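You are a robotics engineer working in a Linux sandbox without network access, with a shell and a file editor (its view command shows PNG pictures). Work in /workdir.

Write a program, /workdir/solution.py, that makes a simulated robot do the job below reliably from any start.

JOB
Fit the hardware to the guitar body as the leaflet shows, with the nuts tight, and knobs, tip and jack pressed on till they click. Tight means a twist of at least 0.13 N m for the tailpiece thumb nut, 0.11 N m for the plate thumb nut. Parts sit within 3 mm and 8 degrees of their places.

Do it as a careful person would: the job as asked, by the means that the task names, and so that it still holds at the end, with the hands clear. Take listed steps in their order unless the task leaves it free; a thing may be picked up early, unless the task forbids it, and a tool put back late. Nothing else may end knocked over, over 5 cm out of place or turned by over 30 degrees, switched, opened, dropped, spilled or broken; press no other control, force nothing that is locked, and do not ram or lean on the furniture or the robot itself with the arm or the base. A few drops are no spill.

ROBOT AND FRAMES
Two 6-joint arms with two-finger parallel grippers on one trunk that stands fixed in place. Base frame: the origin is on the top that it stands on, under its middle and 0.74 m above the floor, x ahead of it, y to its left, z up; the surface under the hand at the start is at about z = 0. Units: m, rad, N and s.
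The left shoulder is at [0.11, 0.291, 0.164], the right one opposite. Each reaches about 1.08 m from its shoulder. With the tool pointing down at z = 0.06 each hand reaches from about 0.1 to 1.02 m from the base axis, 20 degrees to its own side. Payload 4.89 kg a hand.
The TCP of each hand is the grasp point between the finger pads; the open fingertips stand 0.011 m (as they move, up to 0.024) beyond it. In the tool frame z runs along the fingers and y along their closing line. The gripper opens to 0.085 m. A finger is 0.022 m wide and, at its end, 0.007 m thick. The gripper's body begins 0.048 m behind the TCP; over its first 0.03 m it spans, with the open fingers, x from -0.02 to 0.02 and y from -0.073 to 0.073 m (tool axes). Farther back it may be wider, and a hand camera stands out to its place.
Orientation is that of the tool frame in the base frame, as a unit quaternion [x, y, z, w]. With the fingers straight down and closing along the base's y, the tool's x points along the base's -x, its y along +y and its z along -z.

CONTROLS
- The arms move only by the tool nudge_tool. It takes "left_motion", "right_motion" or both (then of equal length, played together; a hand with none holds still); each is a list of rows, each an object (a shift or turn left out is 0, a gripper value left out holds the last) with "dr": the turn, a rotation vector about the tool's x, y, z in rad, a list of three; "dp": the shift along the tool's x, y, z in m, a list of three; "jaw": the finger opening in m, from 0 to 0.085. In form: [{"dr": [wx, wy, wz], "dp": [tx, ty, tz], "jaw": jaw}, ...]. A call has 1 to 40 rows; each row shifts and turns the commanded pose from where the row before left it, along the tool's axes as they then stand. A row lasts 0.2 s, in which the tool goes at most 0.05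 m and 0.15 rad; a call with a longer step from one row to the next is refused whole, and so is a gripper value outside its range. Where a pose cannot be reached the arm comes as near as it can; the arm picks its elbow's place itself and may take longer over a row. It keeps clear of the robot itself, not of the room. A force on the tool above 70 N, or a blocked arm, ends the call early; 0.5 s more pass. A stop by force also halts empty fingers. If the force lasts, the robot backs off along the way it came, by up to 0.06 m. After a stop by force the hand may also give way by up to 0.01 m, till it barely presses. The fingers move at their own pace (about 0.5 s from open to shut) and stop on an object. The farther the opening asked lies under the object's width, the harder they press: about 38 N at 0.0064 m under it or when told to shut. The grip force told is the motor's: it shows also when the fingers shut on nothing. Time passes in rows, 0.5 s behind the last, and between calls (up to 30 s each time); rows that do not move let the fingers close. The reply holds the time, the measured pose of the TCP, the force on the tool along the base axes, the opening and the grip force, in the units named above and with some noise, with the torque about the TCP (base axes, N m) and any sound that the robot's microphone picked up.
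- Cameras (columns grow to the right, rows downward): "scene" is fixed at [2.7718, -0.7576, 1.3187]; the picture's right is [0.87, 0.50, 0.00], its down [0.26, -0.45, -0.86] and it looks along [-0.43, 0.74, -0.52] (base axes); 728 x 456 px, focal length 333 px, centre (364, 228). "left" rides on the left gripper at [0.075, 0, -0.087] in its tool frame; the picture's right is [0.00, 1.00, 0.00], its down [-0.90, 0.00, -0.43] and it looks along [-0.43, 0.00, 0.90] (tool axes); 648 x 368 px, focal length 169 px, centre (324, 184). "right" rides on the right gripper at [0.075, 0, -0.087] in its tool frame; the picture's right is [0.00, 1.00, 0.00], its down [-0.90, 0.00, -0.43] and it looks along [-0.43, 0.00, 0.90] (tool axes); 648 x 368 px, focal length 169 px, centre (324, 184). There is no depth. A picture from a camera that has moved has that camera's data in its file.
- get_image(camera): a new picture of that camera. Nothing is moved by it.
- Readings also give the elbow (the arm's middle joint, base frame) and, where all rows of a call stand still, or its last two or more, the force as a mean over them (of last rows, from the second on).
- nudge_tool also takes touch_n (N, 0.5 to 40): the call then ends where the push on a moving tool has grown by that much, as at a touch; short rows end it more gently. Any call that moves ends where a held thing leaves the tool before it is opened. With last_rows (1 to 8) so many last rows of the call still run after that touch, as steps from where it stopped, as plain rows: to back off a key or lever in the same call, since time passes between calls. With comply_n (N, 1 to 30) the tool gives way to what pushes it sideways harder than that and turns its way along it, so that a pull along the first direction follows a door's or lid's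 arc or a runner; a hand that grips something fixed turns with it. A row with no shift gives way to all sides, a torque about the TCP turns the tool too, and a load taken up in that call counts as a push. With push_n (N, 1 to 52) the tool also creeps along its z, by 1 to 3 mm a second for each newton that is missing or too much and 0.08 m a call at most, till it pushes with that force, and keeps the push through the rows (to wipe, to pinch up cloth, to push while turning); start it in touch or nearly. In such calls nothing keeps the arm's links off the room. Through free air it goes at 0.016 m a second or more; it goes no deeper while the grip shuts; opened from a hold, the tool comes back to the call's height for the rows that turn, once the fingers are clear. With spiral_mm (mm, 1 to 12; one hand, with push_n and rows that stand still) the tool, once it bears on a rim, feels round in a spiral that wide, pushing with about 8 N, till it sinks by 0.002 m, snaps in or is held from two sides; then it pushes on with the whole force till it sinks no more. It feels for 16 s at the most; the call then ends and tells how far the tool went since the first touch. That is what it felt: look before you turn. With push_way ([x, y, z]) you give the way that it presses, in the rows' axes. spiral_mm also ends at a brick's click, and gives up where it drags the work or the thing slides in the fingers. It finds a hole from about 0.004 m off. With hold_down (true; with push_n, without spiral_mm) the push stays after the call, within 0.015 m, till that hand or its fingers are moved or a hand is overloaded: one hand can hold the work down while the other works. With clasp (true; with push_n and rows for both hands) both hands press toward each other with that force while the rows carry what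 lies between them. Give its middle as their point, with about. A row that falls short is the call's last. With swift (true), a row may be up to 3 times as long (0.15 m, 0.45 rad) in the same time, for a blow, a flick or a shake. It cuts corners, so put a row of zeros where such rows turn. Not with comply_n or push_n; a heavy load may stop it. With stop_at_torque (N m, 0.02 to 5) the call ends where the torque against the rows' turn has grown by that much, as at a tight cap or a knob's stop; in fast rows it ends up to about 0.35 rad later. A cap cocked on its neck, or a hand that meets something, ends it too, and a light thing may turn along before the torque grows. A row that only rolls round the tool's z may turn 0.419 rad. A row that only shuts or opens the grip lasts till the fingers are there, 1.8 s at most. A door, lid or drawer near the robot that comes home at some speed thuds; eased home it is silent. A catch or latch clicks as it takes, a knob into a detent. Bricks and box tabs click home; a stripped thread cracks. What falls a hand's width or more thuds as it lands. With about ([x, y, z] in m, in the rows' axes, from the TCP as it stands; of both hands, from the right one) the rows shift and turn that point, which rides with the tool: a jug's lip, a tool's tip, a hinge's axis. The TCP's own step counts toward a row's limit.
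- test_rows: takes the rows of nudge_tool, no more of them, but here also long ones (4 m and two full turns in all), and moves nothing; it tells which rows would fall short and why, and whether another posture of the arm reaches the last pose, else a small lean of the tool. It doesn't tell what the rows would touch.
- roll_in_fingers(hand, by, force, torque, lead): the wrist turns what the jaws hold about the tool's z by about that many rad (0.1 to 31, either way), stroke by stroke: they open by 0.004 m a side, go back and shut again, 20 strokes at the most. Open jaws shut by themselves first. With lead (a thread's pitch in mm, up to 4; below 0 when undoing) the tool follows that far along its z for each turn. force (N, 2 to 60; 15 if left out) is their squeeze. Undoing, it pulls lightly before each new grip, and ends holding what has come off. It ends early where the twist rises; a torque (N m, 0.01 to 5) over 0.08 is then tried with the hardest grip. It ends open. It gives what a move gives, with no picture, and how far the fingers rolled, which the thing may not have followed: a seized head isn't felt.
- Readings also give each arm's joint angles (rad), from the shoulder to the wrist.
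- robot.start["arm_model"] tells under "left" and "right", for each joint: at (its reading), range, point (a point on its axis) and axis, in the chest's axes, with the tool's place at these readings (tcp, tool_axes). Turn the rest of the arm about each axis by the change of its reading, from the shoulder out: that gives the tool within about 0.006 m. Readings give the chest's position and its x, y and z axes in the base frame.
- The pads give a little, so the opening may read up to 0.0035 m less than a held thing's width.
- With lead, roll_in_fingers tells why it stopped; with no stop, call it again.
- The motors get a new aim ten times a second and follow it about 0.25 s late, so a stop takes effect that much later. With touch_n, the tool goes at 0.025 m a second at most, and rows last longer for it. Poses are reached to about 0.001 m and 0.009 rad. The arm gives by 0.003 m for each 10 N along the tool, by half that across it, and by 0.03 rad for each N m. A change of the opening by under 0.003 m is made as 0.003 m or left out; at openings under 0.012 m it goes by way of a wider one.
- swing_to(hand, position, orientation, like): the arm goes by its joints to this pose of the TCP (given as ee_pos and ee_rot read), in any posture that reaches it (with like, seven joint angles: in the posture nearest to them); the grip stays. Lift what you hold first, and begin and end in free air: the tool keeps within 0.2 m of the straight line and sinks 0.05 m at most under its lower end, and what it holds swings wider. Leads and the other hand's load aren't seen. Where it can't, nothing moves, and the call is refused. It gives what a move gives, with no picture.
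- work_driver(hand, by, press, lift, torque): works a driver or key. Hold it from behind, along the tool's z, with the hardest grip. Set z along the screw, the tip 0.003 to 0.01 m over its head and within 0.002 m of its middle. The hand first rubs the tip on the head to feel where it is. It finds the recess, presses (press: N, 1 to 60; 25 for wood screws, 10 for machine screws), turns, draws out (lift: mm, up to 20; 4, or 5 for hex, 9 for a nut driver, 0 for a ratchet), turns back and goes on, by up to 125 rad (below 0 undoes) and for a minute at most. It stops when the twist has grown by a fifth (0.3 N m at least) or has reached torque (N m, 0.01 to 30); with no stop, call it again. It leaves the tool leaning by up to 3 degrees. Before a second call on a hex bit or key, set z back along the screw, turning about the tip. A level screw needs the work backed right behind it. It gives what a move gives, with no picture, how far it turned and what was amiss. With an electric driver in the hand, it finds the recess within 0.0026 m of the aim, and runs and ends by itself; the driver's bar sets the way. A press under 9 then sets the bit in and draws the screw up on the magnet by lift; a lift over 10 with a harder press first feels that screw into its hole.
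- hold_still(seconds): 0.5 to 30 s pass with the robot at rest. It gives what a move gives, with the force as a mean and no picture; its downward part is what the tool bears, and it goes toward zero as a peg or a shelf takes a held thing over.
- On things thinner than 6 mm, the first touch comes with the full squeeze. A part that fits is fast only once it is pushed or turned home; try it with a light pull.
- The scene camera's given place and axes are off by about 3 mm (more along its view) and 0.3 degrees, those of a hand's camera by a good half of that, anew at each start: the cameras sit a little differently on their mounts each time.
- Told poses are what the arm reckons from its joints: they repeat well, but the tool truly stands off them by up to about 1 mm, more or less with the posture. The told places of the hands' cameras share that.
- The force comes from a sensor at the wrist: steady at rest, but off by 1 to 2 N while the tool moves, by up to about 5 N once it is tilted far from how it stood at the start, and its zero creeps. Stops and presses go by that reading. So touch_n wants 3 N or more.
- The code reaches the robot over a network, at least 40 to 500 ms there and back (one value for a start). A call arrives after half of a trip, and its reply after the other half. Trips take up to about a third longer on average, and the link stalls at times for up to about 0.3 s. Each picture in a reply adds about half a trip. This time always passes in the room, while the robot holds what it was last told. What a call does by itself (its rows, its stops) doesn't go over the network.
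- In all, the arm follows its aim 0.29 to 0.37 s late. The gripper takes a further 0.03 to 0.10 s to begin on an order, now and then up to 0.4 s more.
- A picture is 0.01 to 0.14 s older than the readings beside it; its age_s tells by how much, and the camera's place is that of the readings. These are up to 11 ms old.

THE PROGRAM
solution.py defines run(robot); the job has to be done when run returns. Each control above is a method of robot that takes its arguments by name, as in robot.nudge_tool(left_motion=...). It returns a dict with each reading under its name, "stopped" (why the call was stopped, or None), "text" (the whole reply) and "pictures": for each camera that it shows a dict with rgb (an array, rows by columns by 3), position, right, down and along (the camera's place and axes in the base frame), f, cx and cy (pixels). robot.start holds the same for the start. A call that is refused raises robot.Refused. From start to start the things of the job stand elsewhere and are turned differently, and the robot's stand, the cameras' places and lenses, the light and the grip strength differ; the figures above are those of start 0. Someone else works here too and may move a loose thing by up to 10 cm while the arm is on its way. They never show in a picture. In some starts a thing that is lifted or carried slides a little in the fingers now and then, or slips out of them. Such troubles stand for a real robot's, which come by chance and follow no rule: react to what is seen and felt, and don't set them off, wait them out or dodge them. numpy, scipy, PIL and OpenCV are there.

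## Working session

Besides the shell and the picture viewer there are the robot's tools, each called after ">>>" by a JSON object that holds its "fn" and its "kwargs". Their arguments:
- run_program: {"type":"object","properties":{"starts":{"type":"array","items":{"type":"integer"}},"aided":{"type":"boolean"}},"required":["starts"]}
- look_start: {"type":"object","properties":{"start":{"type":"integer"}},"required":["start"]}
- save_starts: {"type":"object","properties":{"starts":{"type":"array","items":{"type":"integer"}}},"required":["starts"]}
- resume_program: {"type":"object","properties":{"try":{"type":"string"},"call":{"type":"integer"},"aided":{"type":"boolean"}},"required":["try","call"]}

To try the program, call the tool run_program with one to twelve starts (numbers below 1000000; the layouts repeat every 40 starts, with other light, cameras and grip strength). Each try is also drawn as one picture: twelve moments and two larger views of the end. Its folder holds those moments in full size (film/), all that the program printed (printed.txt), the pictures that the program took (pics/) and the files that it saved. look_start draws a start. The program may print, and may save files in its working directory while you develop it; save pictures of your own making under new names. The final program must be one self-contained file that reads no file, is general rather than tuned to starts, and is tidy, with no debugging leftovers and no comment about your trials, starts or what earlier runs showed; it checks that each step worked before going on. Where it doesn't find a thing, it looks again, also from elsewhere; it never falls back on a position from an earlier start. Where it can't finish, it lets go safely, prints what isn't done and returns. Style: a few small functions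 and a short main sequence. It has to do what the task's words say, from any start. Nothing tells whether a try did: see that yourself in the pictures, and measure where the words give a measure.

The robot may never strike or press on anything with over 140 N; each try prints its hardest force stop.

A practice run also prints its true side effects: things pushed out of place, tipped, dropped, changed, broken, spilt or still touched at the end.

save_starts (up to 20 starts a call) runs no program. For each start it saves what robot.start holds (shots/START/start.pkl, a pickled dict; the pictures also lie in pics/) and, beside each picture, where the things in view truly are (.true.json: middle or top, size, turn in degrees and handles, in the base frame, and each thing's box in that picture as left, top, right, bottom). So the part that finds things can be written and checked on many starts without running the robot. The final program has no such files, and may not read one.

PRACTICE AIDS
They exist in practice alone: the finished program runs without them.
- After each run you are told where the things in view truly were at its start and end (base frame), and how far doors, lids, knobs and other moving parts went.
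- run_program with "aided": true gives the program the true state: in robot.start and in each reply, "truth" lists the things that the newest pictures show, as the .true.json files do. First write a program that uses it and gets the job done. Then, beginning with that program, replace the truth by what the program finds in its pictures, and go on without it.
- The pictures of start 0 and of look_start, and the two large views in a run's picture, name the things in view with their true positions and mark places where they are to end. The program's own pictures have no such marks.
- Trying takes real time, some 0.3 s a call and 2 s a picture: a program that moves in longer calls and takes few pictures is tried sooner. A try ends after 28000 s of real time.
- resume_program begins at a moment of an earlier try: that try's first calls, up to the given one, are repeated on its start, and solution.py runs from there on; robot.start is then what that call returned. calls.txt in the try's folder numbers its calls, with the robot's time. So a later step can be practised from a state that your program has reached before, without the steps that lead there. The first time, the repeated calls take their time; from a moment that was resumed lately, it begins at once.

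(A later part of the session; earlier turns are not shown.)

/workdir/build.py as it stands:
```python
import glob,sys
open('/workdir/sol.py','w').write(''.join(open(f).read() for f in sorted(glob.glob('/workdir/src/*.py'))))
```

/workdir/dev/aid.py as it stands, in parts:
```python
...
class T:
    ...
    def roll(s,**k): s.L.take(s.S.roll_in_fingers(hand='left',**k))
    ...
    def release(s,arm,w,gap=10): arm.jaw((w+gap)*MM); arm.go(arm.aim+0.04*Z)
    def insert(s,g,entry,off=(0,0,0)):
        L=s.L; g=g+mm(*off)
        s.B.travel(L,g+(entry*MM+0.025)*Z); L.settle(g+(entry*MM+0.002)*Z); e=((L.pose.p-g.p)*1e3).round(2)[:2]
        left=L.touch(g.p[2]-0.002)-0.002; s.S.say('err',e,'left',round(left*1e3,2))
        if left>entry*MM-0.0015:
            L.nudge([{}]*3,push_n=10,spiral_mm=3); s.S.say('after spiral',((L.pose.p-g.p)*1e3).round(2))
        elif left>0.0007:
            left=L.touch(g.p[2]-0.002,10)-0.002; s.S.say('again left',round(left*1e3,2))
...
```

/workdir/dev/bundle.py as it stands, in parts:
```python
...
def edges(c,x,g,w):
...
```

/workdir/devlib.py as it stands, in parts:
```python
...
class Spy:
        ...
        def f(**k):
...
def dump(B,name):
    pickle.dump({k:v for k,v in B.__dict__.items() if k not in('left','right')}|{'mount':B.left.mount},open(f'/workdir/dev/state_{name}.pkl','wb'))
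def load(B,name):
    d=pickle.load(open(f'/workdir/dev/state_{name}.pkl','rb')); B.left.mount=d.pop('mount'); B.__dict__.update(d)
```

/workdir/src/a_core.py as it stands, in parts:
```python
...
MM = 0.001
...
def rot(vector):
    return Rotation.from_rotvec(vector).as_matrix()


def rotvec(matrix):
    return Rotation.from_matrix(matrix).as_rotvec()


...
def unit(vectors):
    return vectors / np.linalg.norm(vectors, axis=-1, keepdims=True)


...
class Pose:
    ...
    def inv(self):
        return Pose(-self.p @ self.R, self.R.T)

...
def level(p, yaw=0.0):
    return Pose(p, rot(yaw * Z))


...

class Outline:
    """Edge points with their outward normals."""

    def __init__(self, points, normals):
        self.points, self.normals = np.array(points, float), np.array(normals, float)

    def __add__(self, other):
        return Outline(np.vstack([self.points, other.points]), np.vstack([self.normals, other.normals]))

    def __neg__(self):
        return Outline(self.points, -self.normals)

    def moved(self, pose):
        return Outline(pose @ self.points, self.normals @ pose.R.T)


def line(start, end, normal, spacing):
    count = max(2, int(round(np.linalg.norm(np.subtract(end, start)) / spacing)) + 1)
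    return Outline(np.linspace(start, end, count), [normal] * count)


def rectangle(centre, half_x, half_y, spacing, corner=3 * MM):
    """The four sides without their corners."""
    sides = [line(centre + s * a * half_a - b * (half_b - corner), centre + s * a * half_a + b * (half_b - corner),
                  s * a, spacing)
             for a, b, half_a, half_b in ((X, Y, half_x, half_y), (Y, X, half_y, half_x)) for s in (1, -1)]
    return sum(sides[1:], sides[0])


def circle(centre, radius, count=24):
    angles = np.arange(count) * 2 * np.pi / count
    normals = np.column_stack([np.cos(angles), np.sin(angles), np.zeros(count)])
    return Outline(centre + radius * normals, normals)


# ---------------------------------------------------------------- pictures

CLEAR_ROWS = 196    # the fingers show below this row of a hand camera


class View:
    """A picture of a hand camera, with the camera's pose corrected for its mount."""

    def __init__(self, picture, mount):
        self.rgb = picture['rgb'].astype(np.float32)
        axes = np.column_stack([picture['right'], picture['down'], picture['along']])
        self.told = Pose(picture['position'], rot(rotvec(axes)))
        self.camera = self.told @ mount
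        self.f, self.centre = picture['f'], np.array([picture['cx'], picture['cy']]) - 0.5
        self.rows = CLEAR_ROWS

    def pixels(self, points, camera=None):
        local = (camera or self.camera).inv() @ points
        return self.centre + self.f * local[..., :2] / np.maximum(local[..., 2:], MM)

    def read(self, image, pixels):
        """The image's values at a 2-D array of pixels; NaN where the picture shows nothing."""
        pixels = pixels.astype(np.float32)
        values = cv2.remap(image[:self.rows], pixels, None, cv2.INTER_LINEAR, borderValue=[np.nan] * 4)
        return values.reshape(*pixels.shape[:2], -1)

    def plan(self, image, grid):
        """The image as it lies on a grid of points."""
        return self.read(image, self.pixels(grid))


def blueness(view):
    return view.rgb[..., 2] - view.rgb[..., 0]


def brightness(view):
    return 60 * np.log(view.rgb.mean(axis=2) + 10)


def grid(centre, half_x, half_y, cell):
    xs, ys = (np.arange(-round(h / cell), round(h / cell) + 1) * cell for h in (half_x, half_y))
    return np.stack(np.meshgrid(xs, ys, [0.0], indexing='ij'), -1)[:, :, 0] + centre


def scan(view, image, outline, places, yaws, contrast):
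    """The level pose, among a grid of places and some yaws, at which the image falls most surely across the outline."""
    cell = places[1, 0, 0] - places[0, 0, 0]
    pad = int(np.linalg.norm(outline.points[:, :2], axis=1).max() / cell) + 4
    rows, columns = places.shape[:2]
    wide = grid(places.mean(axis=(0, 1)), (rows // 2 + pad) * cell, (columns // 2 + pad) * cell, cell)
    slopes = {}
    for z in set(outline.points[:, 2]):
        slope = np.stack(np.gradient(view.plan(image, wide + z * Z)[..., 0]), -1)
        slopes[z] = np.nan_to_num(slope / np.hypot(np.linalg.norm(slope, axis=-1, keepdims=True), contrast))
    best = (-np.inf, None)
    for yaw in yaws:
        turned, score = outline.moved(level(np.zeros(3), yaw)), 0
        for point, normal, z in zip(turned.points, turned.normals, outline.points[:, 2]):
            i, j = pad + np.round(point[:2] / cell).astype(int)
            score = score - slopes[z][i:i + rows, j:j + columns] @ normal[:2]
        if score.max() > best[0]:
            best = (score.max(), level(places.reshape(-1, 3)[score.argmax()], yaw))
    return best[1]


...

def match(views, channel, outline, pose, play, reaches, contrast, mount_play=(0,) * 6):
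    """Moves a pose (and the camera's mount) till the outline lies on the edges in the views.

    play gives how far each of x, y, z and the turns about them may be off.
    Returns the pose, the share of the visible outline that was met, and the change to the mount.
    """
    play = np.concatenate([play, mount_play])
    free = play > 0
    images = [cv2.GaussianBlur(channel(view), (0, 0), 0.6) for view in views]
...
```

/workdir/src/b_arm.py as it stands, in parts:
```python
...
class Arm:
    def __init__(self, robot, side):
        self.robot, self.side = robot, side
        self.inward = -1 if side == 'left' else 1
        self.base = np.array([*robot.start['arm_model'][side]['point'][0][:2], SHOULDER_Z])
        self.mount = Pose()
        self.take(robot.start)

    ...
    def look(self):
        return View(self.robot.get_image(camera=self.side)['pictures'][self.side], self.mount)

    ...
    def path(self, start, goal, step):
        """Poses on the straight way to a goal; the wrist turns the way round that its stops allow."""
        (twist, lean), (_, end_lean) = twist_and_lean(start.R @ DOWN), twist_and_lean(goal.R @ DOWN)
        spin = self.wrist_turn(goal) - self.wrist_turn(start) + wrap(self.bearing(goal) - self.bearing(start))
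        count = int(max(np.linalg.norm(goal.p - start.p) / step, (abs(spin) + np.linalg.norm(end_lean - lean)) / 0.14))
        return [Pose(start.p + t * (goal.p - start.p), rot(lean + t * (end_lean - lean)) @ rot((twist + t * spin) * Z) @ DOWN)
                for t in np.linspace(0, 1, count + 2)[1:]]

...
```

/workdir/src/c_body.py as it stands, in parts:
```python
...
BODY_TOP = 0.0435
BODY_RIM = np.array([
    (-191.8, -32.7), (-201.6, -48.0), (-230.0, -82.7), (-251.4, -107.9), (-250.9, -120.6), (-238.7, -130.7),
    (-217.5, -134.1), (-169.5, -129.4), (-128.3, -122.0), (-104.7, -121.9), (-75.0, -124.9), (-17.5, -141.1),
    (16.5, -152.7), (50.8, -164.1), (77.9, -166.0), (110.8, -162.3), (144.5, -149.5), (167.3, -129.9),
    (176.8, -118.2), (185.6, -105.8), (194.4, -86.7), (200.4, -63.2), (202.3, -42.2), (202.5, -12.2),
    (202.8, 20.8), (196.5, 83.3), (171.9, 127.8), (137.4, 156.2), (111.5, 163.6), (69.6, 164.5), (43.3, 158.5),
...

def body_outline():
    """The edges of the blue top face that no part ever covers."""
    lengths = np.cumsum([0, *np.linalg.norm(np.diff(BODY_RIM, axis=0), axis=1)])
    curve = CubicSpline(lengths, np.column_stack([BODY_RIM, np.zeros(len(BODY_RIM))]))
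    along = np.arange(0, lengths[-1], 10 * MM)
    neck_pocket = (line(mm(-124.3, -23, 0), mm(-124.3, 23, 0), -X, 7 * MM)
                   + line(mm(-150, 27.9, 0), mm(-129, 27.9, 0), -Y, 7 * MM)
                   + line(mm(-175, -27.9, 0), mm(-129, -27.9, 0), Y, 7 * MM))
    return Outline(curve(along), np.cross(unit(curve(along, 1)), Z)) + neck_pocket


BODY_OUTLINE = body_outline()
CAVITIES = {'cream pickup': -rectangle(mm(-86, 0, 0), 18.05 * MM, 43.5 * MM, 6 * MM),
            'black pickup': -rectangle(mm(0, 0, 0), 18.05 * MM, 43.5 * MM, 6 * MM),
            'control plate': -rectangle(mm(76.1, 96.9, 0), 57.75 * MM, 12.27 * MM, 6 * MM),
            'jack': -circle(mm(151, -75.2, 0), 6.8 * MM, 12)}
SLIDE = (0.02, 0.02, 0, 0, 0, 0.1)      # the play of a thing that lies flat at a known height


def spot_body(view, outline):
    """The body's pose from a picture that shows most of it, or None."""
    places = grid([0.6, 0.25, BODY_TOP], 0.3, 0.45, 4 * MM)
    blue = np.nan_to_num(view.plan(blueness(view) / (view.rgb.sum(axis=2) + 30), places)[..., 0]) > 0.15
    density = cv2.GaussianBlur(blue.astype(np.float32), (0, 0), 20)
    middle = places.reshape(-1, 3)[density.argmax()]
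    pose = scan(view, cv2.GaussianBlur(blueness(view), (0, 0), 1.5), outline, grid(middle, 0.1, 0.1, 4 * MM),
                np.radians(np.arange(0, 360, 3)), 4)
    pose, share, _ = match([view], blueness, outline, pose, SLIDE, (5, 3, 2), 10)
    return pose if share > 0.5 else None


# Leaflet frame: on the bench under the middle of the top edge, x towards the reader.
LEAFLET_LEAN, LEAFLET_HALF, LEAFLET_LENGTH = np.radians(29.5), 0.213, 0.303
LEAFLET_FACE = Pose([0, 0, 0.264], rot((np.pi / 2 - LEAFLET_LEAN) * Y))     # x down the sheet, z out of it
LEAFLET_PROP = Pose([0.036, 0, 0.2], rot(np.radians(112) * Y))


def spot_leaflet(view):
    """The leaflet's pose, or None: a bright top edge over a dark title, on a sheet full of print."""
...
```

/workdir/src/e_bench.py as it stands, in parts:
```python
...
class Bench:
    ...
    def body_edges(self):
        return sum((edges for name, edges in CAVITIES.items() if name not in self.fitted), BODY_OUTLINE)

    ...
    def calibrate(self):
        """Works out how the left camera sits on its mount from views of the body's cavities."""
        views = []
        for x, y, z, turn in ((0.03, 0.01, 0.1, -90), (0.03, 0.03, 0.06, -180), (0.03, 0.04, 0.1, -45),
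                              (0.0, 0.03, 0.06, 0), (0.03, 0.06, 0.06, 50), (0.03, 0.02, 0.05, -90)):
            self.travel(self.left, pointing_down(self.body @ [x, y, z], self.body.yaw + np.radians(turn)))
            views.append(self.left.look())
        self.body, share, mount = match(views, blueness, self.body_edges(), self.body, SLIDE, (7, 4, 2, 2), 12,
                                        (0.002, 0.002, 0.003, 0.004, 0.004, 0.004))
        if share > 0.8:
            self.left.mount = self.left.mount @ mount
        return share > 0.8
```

View /workdir/dev/v.png

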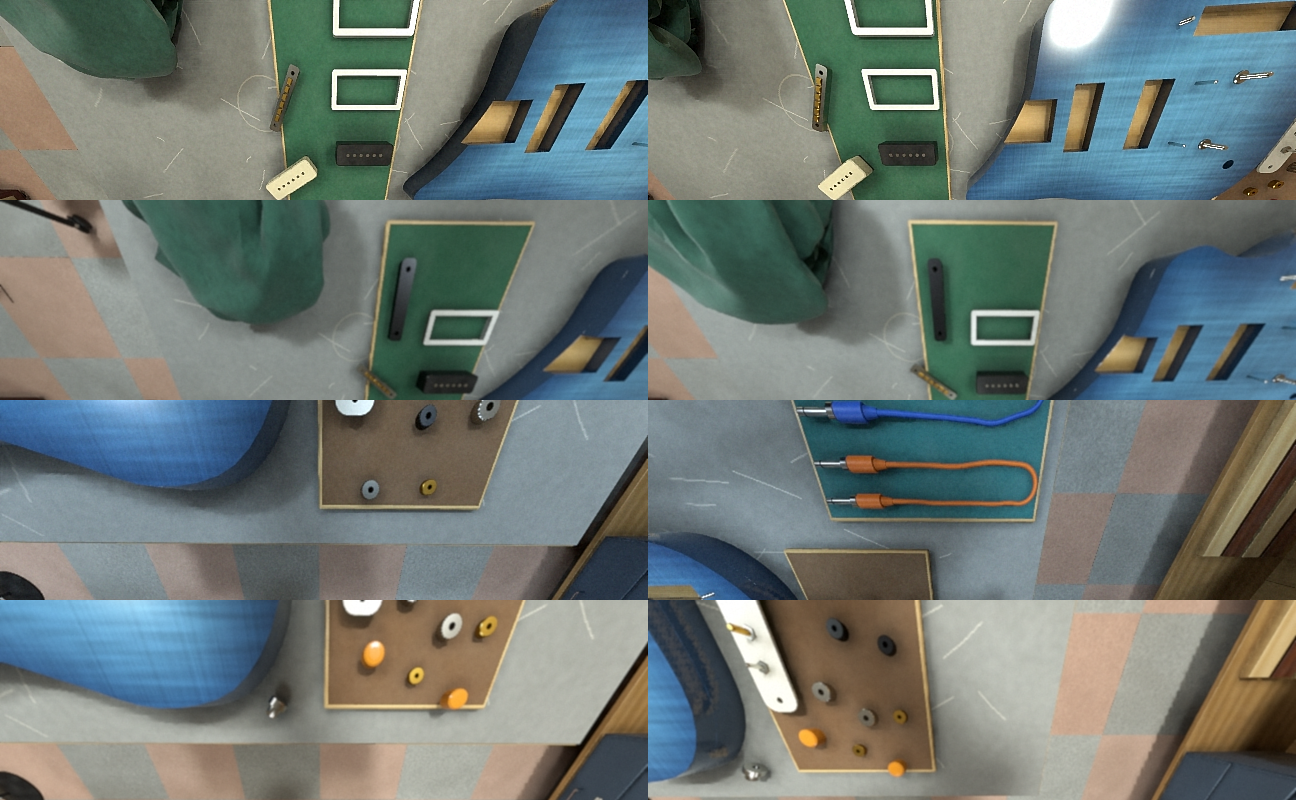

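```bash
cd /workdir
python3 - <<'E'
s=open('src/a_core.py').read()
i=s.index("class Outline:"); j=s.index("# ---------------------------------------------------------------- pictures")
s=s[:i]+'''class Outline:
    """Edge points and the ways along the edge; the outside is on the right hand, seen from above."""

    def __init__(self, points, ways):
        self.points, self.ways = np.reshape(points, (-1, 3)), np.reshape(ways, (-1, 3))

    def __add__(self, other):
        return Outline(np.vstack([self.points, other.points]), np.vstack([self.ways, other.ways]))

    def __neg__(self):
        return Outline(self.points, -self.ways)

    def moved(self, pose):
        return Outline(pose @ self.points, self.ways @ pose.R.T)


def mm(*values):
    return np.array(values) * MM


def along(corners, spacing):
    """Evenly spaced points on the lines from corner to corner."""
    steps = np.diff(corners, axis=0)
    ends = np.cumsum([0, *np.linalg.norm(steps, axis=1)])
    count = max(2, round(ends[-1] / spacing))
    lengths = (np.arange(count) + 0.5) * ends[-1] / count
    line = np.searchsorted(ends, lengths) - 1
    return Outline(corners[line] + (lengths - ends[line])[:, None] * unit(steps[line]), unit(steps[line]))


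def rounded(length, width, radius, z=0, x=0, y=0):
    """The corners of a rounded rectangle, or of a circle, from measures in mm."""
    angles = (np.arange(32) + 0.5) * np.pi / 16
    arc = np.column_stack([np.cos(angles), np.sin(angles), np.zeros(32)])
    return (radius * arc + np.sign(arc) * [length / 2 - radius, width / 2 - radius, 0] + [x, y, z]) * MM


def around(corners, spacing):
    return along(np.vstack([corners, corners[:1]]), spacing)


def silhouette(pieces, eye, spacing):
    """The outline that convex pieces show to an eye."""
    ahead = unit(np.vstack(pieces).mean(axis=0) - eye)
    across = unit(np.cross(ahead, np.eye(3)[abs(ahead).argmin()]))

    def flat(points):
        local = (points - eye) @ np.column_stack([across, np.cross(across, ahead), ahead])
        return (local[:, :2] / local[:, 2:]).astype(np.float32)

    hulls = [piece[cv2.convexHull(flat(piece)).ravel()] for piece in pieces]
    outlines = []
    for hull in hulls:
        edge = around(hull, spacing)
        shown = np.ones(len(edge.points), bool)
        for other in (flat(other) for other in hulls if other is not hull):
            way, to = unit(np.roll(other, -1, axis=0) - other), flat(edge.points)[:, None] - other
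            shown &= (way[:, 0] * to[..., 1] - way[:, 1] * to[..., 0]).min(axis=1) < -0.5 * MM / np.linalg.norm(eye)
        outlines.append(Outline(edge.points[shown], edge.ways[shown]))
    return sum(outlines[1:], outlines[0])


'''+s[j:]

i=s.index("class View:"); j=s.index("def blueness")
s=s[:i]+'''class View:
    """A picture of a hand camera, corrected for the camera's mount and colour cast."""

    def __init__(self, picture, mount, balance):
        self.rgb = picture['rgb'][:CLEAR_ROWS] * np.float32(balance)
        axes = np.column_stack([picture['right'], picture['down'], picture['along']])
        self.camera = Pose(picture['position'], rot(rotvec(axes))) @ mount
        self.f, self.centre = picture['f'], np.array([picture['cx'], picture['cy']]) - 0.5

    def pixels(self, points, camera=None):
        local = (camera or self.camera).inv() @ points
        return self.centre + self.f * local[..., :2] / np.maximum(local[..., 2:], MM)

    def shows(self, point, margin=0):
        return np.all(abs(self.pixels(point) - [self.centre[0], CLEAR_ROWS / 2]) < [self.centre[0] - margin, CLEAR_ROWS / 2 - margin])

    def plan(self, image, points):
        """The image's values at an array of points."""
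        pixels = self.pixels(points)
        return read(image, pixels if pixels.ndim == 3 else pixels[None]).reshape(*pixels.shape[:-1], -1)


def read(image, pixels):
    """The image's values at a 2-D array of pixels; NaN outside of it."""
    values = cv2.remap(image, pixels.astype(np.float32), None, cv2.INTER_LINEAR, borderValue=[np.nan] * 4)
    return values.reshape(*pixels.shape[:2], -1)


def tones(view):
    return 60 * np.log(view.rgb + 10)


'''+s[j:]

i=s.index("def scan("); j=s.index("def match(")
s=s[:i]+'''def edge_field(image, contrast):
    """Edges as complex numbers of size up to 1. The angle is the way in which a grey image falls, or twice the
    direction across an edge in a colour image."""
    down, right = np.gradient(image, axis=(0, 1))
    slope = np.nan_to_num(down + 1j * right)
    power = (abs(slope) ** 2).sum(axis=2) + contrast ** 2
    return -slope[..., 0] / np.sqrt(power) if image.shape[2] == 1 else (slope ** 2).sum(axis=2) / power


def stamp(field, points, weights, cell):
    """For each cell of a field, the weighted mean of the field at these offsets from it."""
    offsets = np.round(points[:, :2] / cell).astype(int)
    pad = abs(offsets).max()
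    wide, (rows, columns) = np.pad(field, pad), field.shape
    return sum(wide[i:i + rows, j:j + columns] * weight for (i, j), weight in zip(offsets + pad, weights)).real / len(points)


def outward(outline):
    return (outline.ways[:, 1] - 1j * outline.ways[:, 0]).astype(np.complex64)


def find_edges(view, image, outline, camera, reach, contrast):
    """Where, within reach pixels of each point, the image falls most steeply outwards (changes most, if in colour)."""
    at = view.pixels(outline.points, camera)
    way = unit(view.pixels(outline.points + MM * outline.ways, camera) - at + 1e-9) @ [[0, 1], [-1, 0]]
    steps = np.arange(-reach - 1, reach + 1.01, 0.25)
    profile = read(image, at[:, None] + steps[:, None] * way[:, None])
    fall = profile[:, :-8] - profile[:, 8:]
    fall = np.nan_to_num(fall[..., 0] if fall.shape[2] == 1 else np.linalg.norm(fall, axis=2))
    peak = fall.argmax(axis=1)
    top = fall.max(axis=1)
    weight = np.maximum(fall - 0.6 * top[:, None], 0) * (abs(np.arange(fall.shape[1]) - peak[:, None]) <= 5)
    offset = weight @ steps[4:-4] / (weight.sum(axis=1) + 1e-9)
    seen = np.isfinite(profile).all(axis=(1, 2))
    found = seen & (top > contrast) & (peak > 0) & (peak < fall.shape[1] - 1)
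    return seen.sum(), outline.points[found], (at + offset[:, None] * way)[found], way[found]


'''+s[j:]

i=s.index("def match(")
s=s[:i]+'''def match(views, channel, shape, pose, play, reaches, contrast, mount_play=(0,) * 6):
    """Moves a pose (and the camera's mount) till a shape lies on the edges in the views.

    shape gives the outline for an eye's place in its frame; play tells how far each of x, y, z and the turns
    about them may be off. Returns the pose, the share of the outline that was met, and the change to the mount.
    """
    play = np.concatenate([play, mount_play])
    free = play > 0
    images = [cv2.GaussianBlur(channel(view), (0, 0), 0.6) for view in views]

    def unpack(values):
        change = np.zeros(12)
        change[free] = values * play[free]
        return Pose(pose.p + change[:3], rot(change[3:6]) @ pose.R), Pose(change[6:9], rot(change[9:]))

    def misses(values):
        placed, mount = unpack(values)
        return np.concatenate([((view.pixels(placed @ point, view.camera @ mount) - pixel) * way).sum(axis=1)
                               for view, (point, pixel, way) in zip(views, edges)])

    values = np.zeros(free.sum())
    for reach in reaches:
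        (placed, mount), edges, seen = unpack(values), [], 0
        for view, image in zip(views, images):
            outline = shape(placed.inv() @ view.camera.p).moved(placed)
            count, points, pixels, ways = find_edges(view, image, outline, view.camera @ mount, reach, contrast)
            edges.append((placed.inv() @ points, pixels, ways))
            seen += count
        miss = misses(values)
        slopes = np.column_stack([misses(values + 0.01 * e) - miss for e in np.eye(len(values))]) / 0.01
        for _ in range(5):
            weighted = slopes.T / (1 + (miss / (0.2 * reach)) ** 2) / 0.4 ** 2
            values = values - np.linalg.solve(weighted @ slopes + np.eye(len(values)), weighted @ miss + values)
            miss = misses(values)
    placed, mount = unpack(values)
    return placed, (abs(miss) < 0.7).sum() / max(seen, 8), mount
'''
open('src/a_core.py','w').write(s)

s=open('src/b_arm.py').read()
s=s.replace("self.mount = Pose()\n","self.mount, self.balance = Pose(), np.ones(3)\n").replace("[self.side], self.mount)","[self.side], self.mount, self.balance)")
open('src/b_arm.py','w').write(s)

s=open('src/c_body.py').read()
i=s.index("def mm(");j=s.index("# Leaflet frame")
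s=s[:i]+'''def body_outline():
    """The edges of the blue top face that no part ever covers."""
    lengths = np.cumsum([0, *np.linalg.norm(np.diff(BODY_RIM, axis=0), axis=1)])
    curve = CubicSpline(lengths, np.column_stack([BODY_RIM, np.zeros(len(BODY_RIM))]))
    stations = np.arange(0, lengths[-1], 10 * MM)
    neck_pocket = mm((-153, 27.9, 0), (-124.3, 27.9, 0), (-124.3, -27.9, 0), (-178, -27.9, 0))
    return Outline(curve(stations), unit(curve(stations, 1))) + along(neck_pocket, 7 * MM)


BODY_OUTLINE = body_outline()
CAVITIES = {'cream pickup': -around(rounded(36.1, 87, 0.1, x=-86), 6 * MM),
            'black pickup': -around(rounded(36.1, 87, 0.1), 6 * MM),
            'control plate': -around(rounded(115.5, 24.5, 0.1, x=76.1, y=96.9), 6 * MM),
            'jack': -around(rounded(13.6, 13.6, 6.8, x=151.1, y=-75.2), 3.5 * MM)}
SLIDE = (0.02, 0.02, 0, 0, 0, 0.1)      # the play of a thing that lies flat at a known height


def spot_body(view, outline):
    """The body's pose from a picture that shows most of it, or None."""
    cell = 4 * MM
    places = grid([0.6, 0.25, BODY_TOP], 0.4, 0.55, cell)
    field = edge_field(view.plan(cv2.GaussianBlur(blueness(view), (0, 0), 1.5), places), 4).astype(np.complex64)
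    best, pose = -np.inf, None
    for yaw in np.radians(np.arange(0, 360, 3)):
        turned = outline.moved(level(np.zeros(3), yaw))
        scores = stamp(field, turned.points, outward(turned).conj(), cell)
        if scores.max() > best:
            best, pose = scores.max(), level(places.reshape(-1, 3)[scores.argmax()], yaw)
    pose, share, _ = match([view], blueness, lambda eye: outline, pose, SLIDE, (5, 3, 2), 10)
    return pose if share > 0.5 else None


def beside_body():
    """Points of the bare bench top round the body, in its frame."""
    return BODY_OUTLINE.points + 0.03 * np.cross(BODY_OUTLINE.ways, Z) - BODY_TOP * Z


'''+s[j:]
open('src/c_body.py','w').write(s)
s=open('src/e_bench.py').read()
s=s.replace("match(views, blueness, self.body_edges(), self.body","match(views, blueness, lambda eye: self.body_edges(), self.body")
open('src/e_bench.py','w').write(s)
E
cat > src/d_parts.py <<'E'


# ---------------------------------------------------------------- the parts

def slab(length, width, radius, low, high, x=0, y=0):
    return np.vstack([rounded(length, width, radius, z, x, y) for z in (low, high)])


def drum(diameter, low, high, x=0):
    return slab(diameter, diameter, diameter / 2, low, high, x)


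SHAPES = {
    'cream pickup': [slab(86, 35, 5, -14, 14)],
    'black pickup': [slab(86, 35, 5, -14, 14)],
    'pickup ring': [slab(101, 7, 1, -4, 4, y=y) for y in (-21.5, 21.5)] + [slab(7, 50, 1, -4, 4, x=x) for x in (-47, 47)],
    'bridge collar': [drum(15, -4, 4)],
    'tailpiece': [slab(106, 18, 5, -6.5, 6.5)],
    'guitar bridge': [slab(92, 14, 3, -7, 4), slab(60, 7, 0.5, 4, 7)],
    'tailpiece thumb nut': [drum(18.6, -5.5, 5.5)],
    'barrel jack': [np.vstack([drum(21, 4, 10.5), rounded(15, 15, 7.5, 1)]), drum(13, -10.5, 1)],
    'control plate': [slab(174, 34, 11, -4, -1.3), slab(112, 22, 8, -15, -4)],
    'plate thumb nut': [drum(16, -5, 5)],
    'switch tip': [drum(12, -8.5, 8.5)],
    'guitar knob': [drum(20, -8.5, 8.5)]}
E
python3 build.py
cat > dev/data.py <<'E'
import sys; sys.path.insert(0,'/workdir')
from devlib import *
import glob,os
ALL=sum(CAVITIES.values(),BODY_OUTLINE)
def prep(f):
    """views (calibrated, balanced) with tags, truth"""
    d=pickle.load(open(f'/workdir/runs/{f}/data.pkl','rb')); sh=d['shots']; one=np.ones(3)
    i=[k for k,s in enumerate(sh) if s['hand']=='left' and abs(s['p'][2]-0.36)<0.01][0]
    v0=View(sh[i],Pose(),one); body=spot_body(v0,ALL)
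    body,share,mount=match([View(s,Pose(),one) for s in sh[i+1:i+7]],blueness,lambda e:ALL,body,SLIDE,(7,4,2,2),12,(0.002,0.002,0.003,0.004,0.004,0.004))
    bal={}
    for h,vs in (('left',[v0]),('right',[View(s,Pose(),one) for s in sh if s['hand']=='right' and s['p'][2]>0.18])):
        if vs: bal[h]=128/np.nanmedian(np.vstack([v.plan(v.rgb,body@beside_body()) for v in vs]),axis=0)
    views=[]
    for s in sh:
        if s['hand'] in bal:
            v=View(s,mount if s['hand']=='left' else Pose(),bal[s['hand']]); v.tag=s['name']; v.truth=s['truth']; v.hand=s['hand']; v.tcp=s['p']; views.append(v)
    return dict(name=f,body=body,share=share,views=views,truth=d['truth'],bal=bal,mount=mount)
SETS=['013_start72','013_start41','015_start40','015_start41','015_start23','015_start31','015_start33','015_start25','015_start38','015_start45']
def sets():
    if not os.path.exists('/workdir/dev/sets.pkl'): pickle.dump([prep(f) for f in SETS],open('/workdir/dev/sets.pkl','wb'))
    return pickle.load(open('/workdir/dev/sets.pkl','rb'))
E
time python3 - <<'E'
import sys; sys.path.insert(0,'/workdir/dev')
from data import *
D=sets()
for d in D: print(d['name'],d['body'].p,round(np.degrees(d['body'].yaw),1),round(d['share'],2),{k:(128/v).round().tolist() for k,v in d['bal'].items()})
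# colours
col={}
for d in D:
    for v in d['views']:
        if not v.tag.startswith(('close','bsurvey','gsurvey')): continue
        for t in v.truth or []:
            n=t['name']
            if n in SHAPES and t['tilt']<20 and np.linalg.norm((v.camera.p-t['centre'])[:2])<0.1:
                size=np.ptp(np.vstack(SHAPES[n]),axis=0); yaw=np.radians(t['yaw']+(90 if size[0]>0.05 and n!='control plate' else 0))
                k=0.93 if n=='pickup ring' else 0.65; z=size[2]/2 if n!='control plate' else -0.0013
                pts=rounded(size[0]*1e3*k,size[1]*1e3*(0.86 if n=='pickup ring' else k),min(size[1]*1e3*k/2,9) if size[0]<0.05 else 1,z*1e3); pts=around(pts,0.002).points
                c=v.plan(v.rgb,level(t['centre'],yaw)@pts)
                if np.isfinite(c).all(): col.setdefault(n,[]).append(np.median(c,axis=0))
for n,c in col.items():
    l=np.log(np.array(c)+10); f=np.column_stack([l.mean(1)-np.log(138),l[:,0]-l[:,1],l[:,1]-l[:,2]])
    print(f'{n:20}',len(c),*[np.percentile(f[:,i],[2,25,50,75,98]).round(2) for i in range(3)])
E
```

```text
013_start72 [0.62   0.2449 0.0435] 89.9 0.96 {'left': [135.0, 141.0, 132.0], 'right': [122.0, 132.0, 127.0]}
013_start41 [0.6011 0.2037 0.0435] 91.0 0.94 {'left': [87.0, 103.0, 108.0], 'right': [99.0, 109.0, 115.0]}
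015_start40 [0.5635 0.2944 0.0435] 89.7 0.97 {'left': [112.0, 119.0, 110.0], 'right': [135.0, 144.0, 141.0]}
015_start41 [0.6012 0.2039 0.0435] 91.2 0.93 {'left': [93.0, 109.0, 115.0], 'right': [96.0, 107.0, 112.0]}
015_start23 [0.5797 0.3031 0.0435] 90.2 0.86 {'left': [118.0, 116.0, 112.0], 'right': [110.0, 111.0, 105.0]}
015_start31 [0.6185 0.1934 0.0435] 90.1 0.92 {'left': [140.0, 137.0, 119.0], 'right': [144.0, 148.0, 144.0]}
015_start33 [0.5665 0.1962 0.0435] 92.9 0.95 {'left': [125.0, 123.0, 105.0], 'right': [130.0, 129.0, 118.0]}
015_start25 [0.57   0.3502 0.0435] 91.9 0.95 {'left': [155.0, 157.0, 155.0], 'right': [143.0, 144.0, 139.0]}
015_start38 [0.6164 0.3529 0.0435] 91.3 0.96 {'left': [147.0, 157.0, 153.0], 'right': [108.0, 114.0, 108.0]}
015_start45 [0.5673 0.3449 0.0435] 90.0 0.95 {'left': [150.0, 159.0, 154.0], 'right': [119.0, 120.0, 114.0]}
cream pickup         20 [0.35 0.44 0.5  0.57 0.65] [0.01 0.04 0.05 0.05 0.06] [0.02 0.11 0.14 0.15 0.16]
tailpiece            24 [-1.19 -1.06 -0.96 -0.86 -0.55] [-0.09 -0.05 -0.02 -0.01  0.01] [-0.07 -0.05 -0.04 -0.03  0.01]
black pickup         29 [-0.97 -0.83 -0.76 -0.62 -0.38] [-0.01 -0.    0.    0.01  0.02] [-0.04 -0.02 -0.01 -0.    0.01]
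guitar bridge        22 [-0.7  -0.56 -0.48 -0.26  0.55] [-0.    0.04  0.07  0.09  0.14] [-0.02  0.1   0.15  0.19  0.21]
pickup ring          46 [0.42 0.55 0.61 0.7  0.79] [-0.    0.01  0.02  0.03  0.05] [-0.04 -0.03 -0.02  0.01  0.03]
control plate        9 [0.2  0.21 0.29 0.45 0.53] [-0.01  0.    0.03  0.03  0.07] [-0.06 -0.03 -0.02 -0.01  0.04]
tailpiece thumb nut  85 [-0.74 -0.42 -0.25  0.06  0.69] [-0.02  0.03  0.05  0.08  0.13] [-0.14 -0.01  0.04  0.07  0.14]
bridge collar        88 [-0.88 -0.65 -0.49 -0.15  0.65] [-0.    0.23  0.25  0.27  0.34] [0.03 0.65 0.71 0.75 0.86]
plate thumb nut      90 [-1.82 -1.47 -1.33 -1.05 -0.07] [-0.05  0.    0.02  0.06  0.1 ] [-0.12 -0.05 -0.02  0.01  0.08]
guitar knob          77 [-0.46 -0.32 -0.23 -0.06  0.17] [0.36 0.41 0.44 0.47 0.52] [0.61 0.88 0.96 1.02 1.15]
barrel jack          24 [-0.72 -0.43 -0.17  0.38  0.75] [-0.02  0.02  0.06  0.08  0.11] [-0.15 -0.02  0.03  0.07  0.13]
switch tip           1 [-0.6 -0.6 -0.6 -0.6 -0.6] [1.02 1.02 1.02 1.02 1.02] [-0.04 -0.04 -0.04 -0.04 -0.04]
real	0m13.494s
user	0m11.843s
sys	0m1.759s
```

```bash
cd /workdir && ls && wc -l src/*.py dev/*.py && cat build.py
```

```text
__pycache__
build.py
dev
devlib.py
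mlib.py
pics
runs
shots
sol.py
solution.py
src
start0
vlib.py
  258 src/a_core.py
  121 src/b_arm.py
   96 src/c_body.py
   25 src/d_parts.py
  107 src/e_bench.py
   81 dev/aid.py
   73 dev/bundle.py
   19 dev/bundle2.py
   22 dev/data.py
    5 dev/fake.py
   14 dev/mont.py
   14 dev/mosaic.py
   28 dev/outline.py
   51 dev/outline2.py
    9 dev/show.py
   37 dev/studs.py
   11 dev/summ.py
   17 dev/t1.py
    7 dev/t2.py
   13 dev/t3.py
   11 dev/t4.py
   14 dev/t5.py
   17 dev/t6.py
   25 dev/t7.py
 1075 total
import glob,sys
open('/workdir/sol.py','w').write(''.join(open(f).read() for f in sorted(glob.glob('/workdir/src/*.py'))))
```

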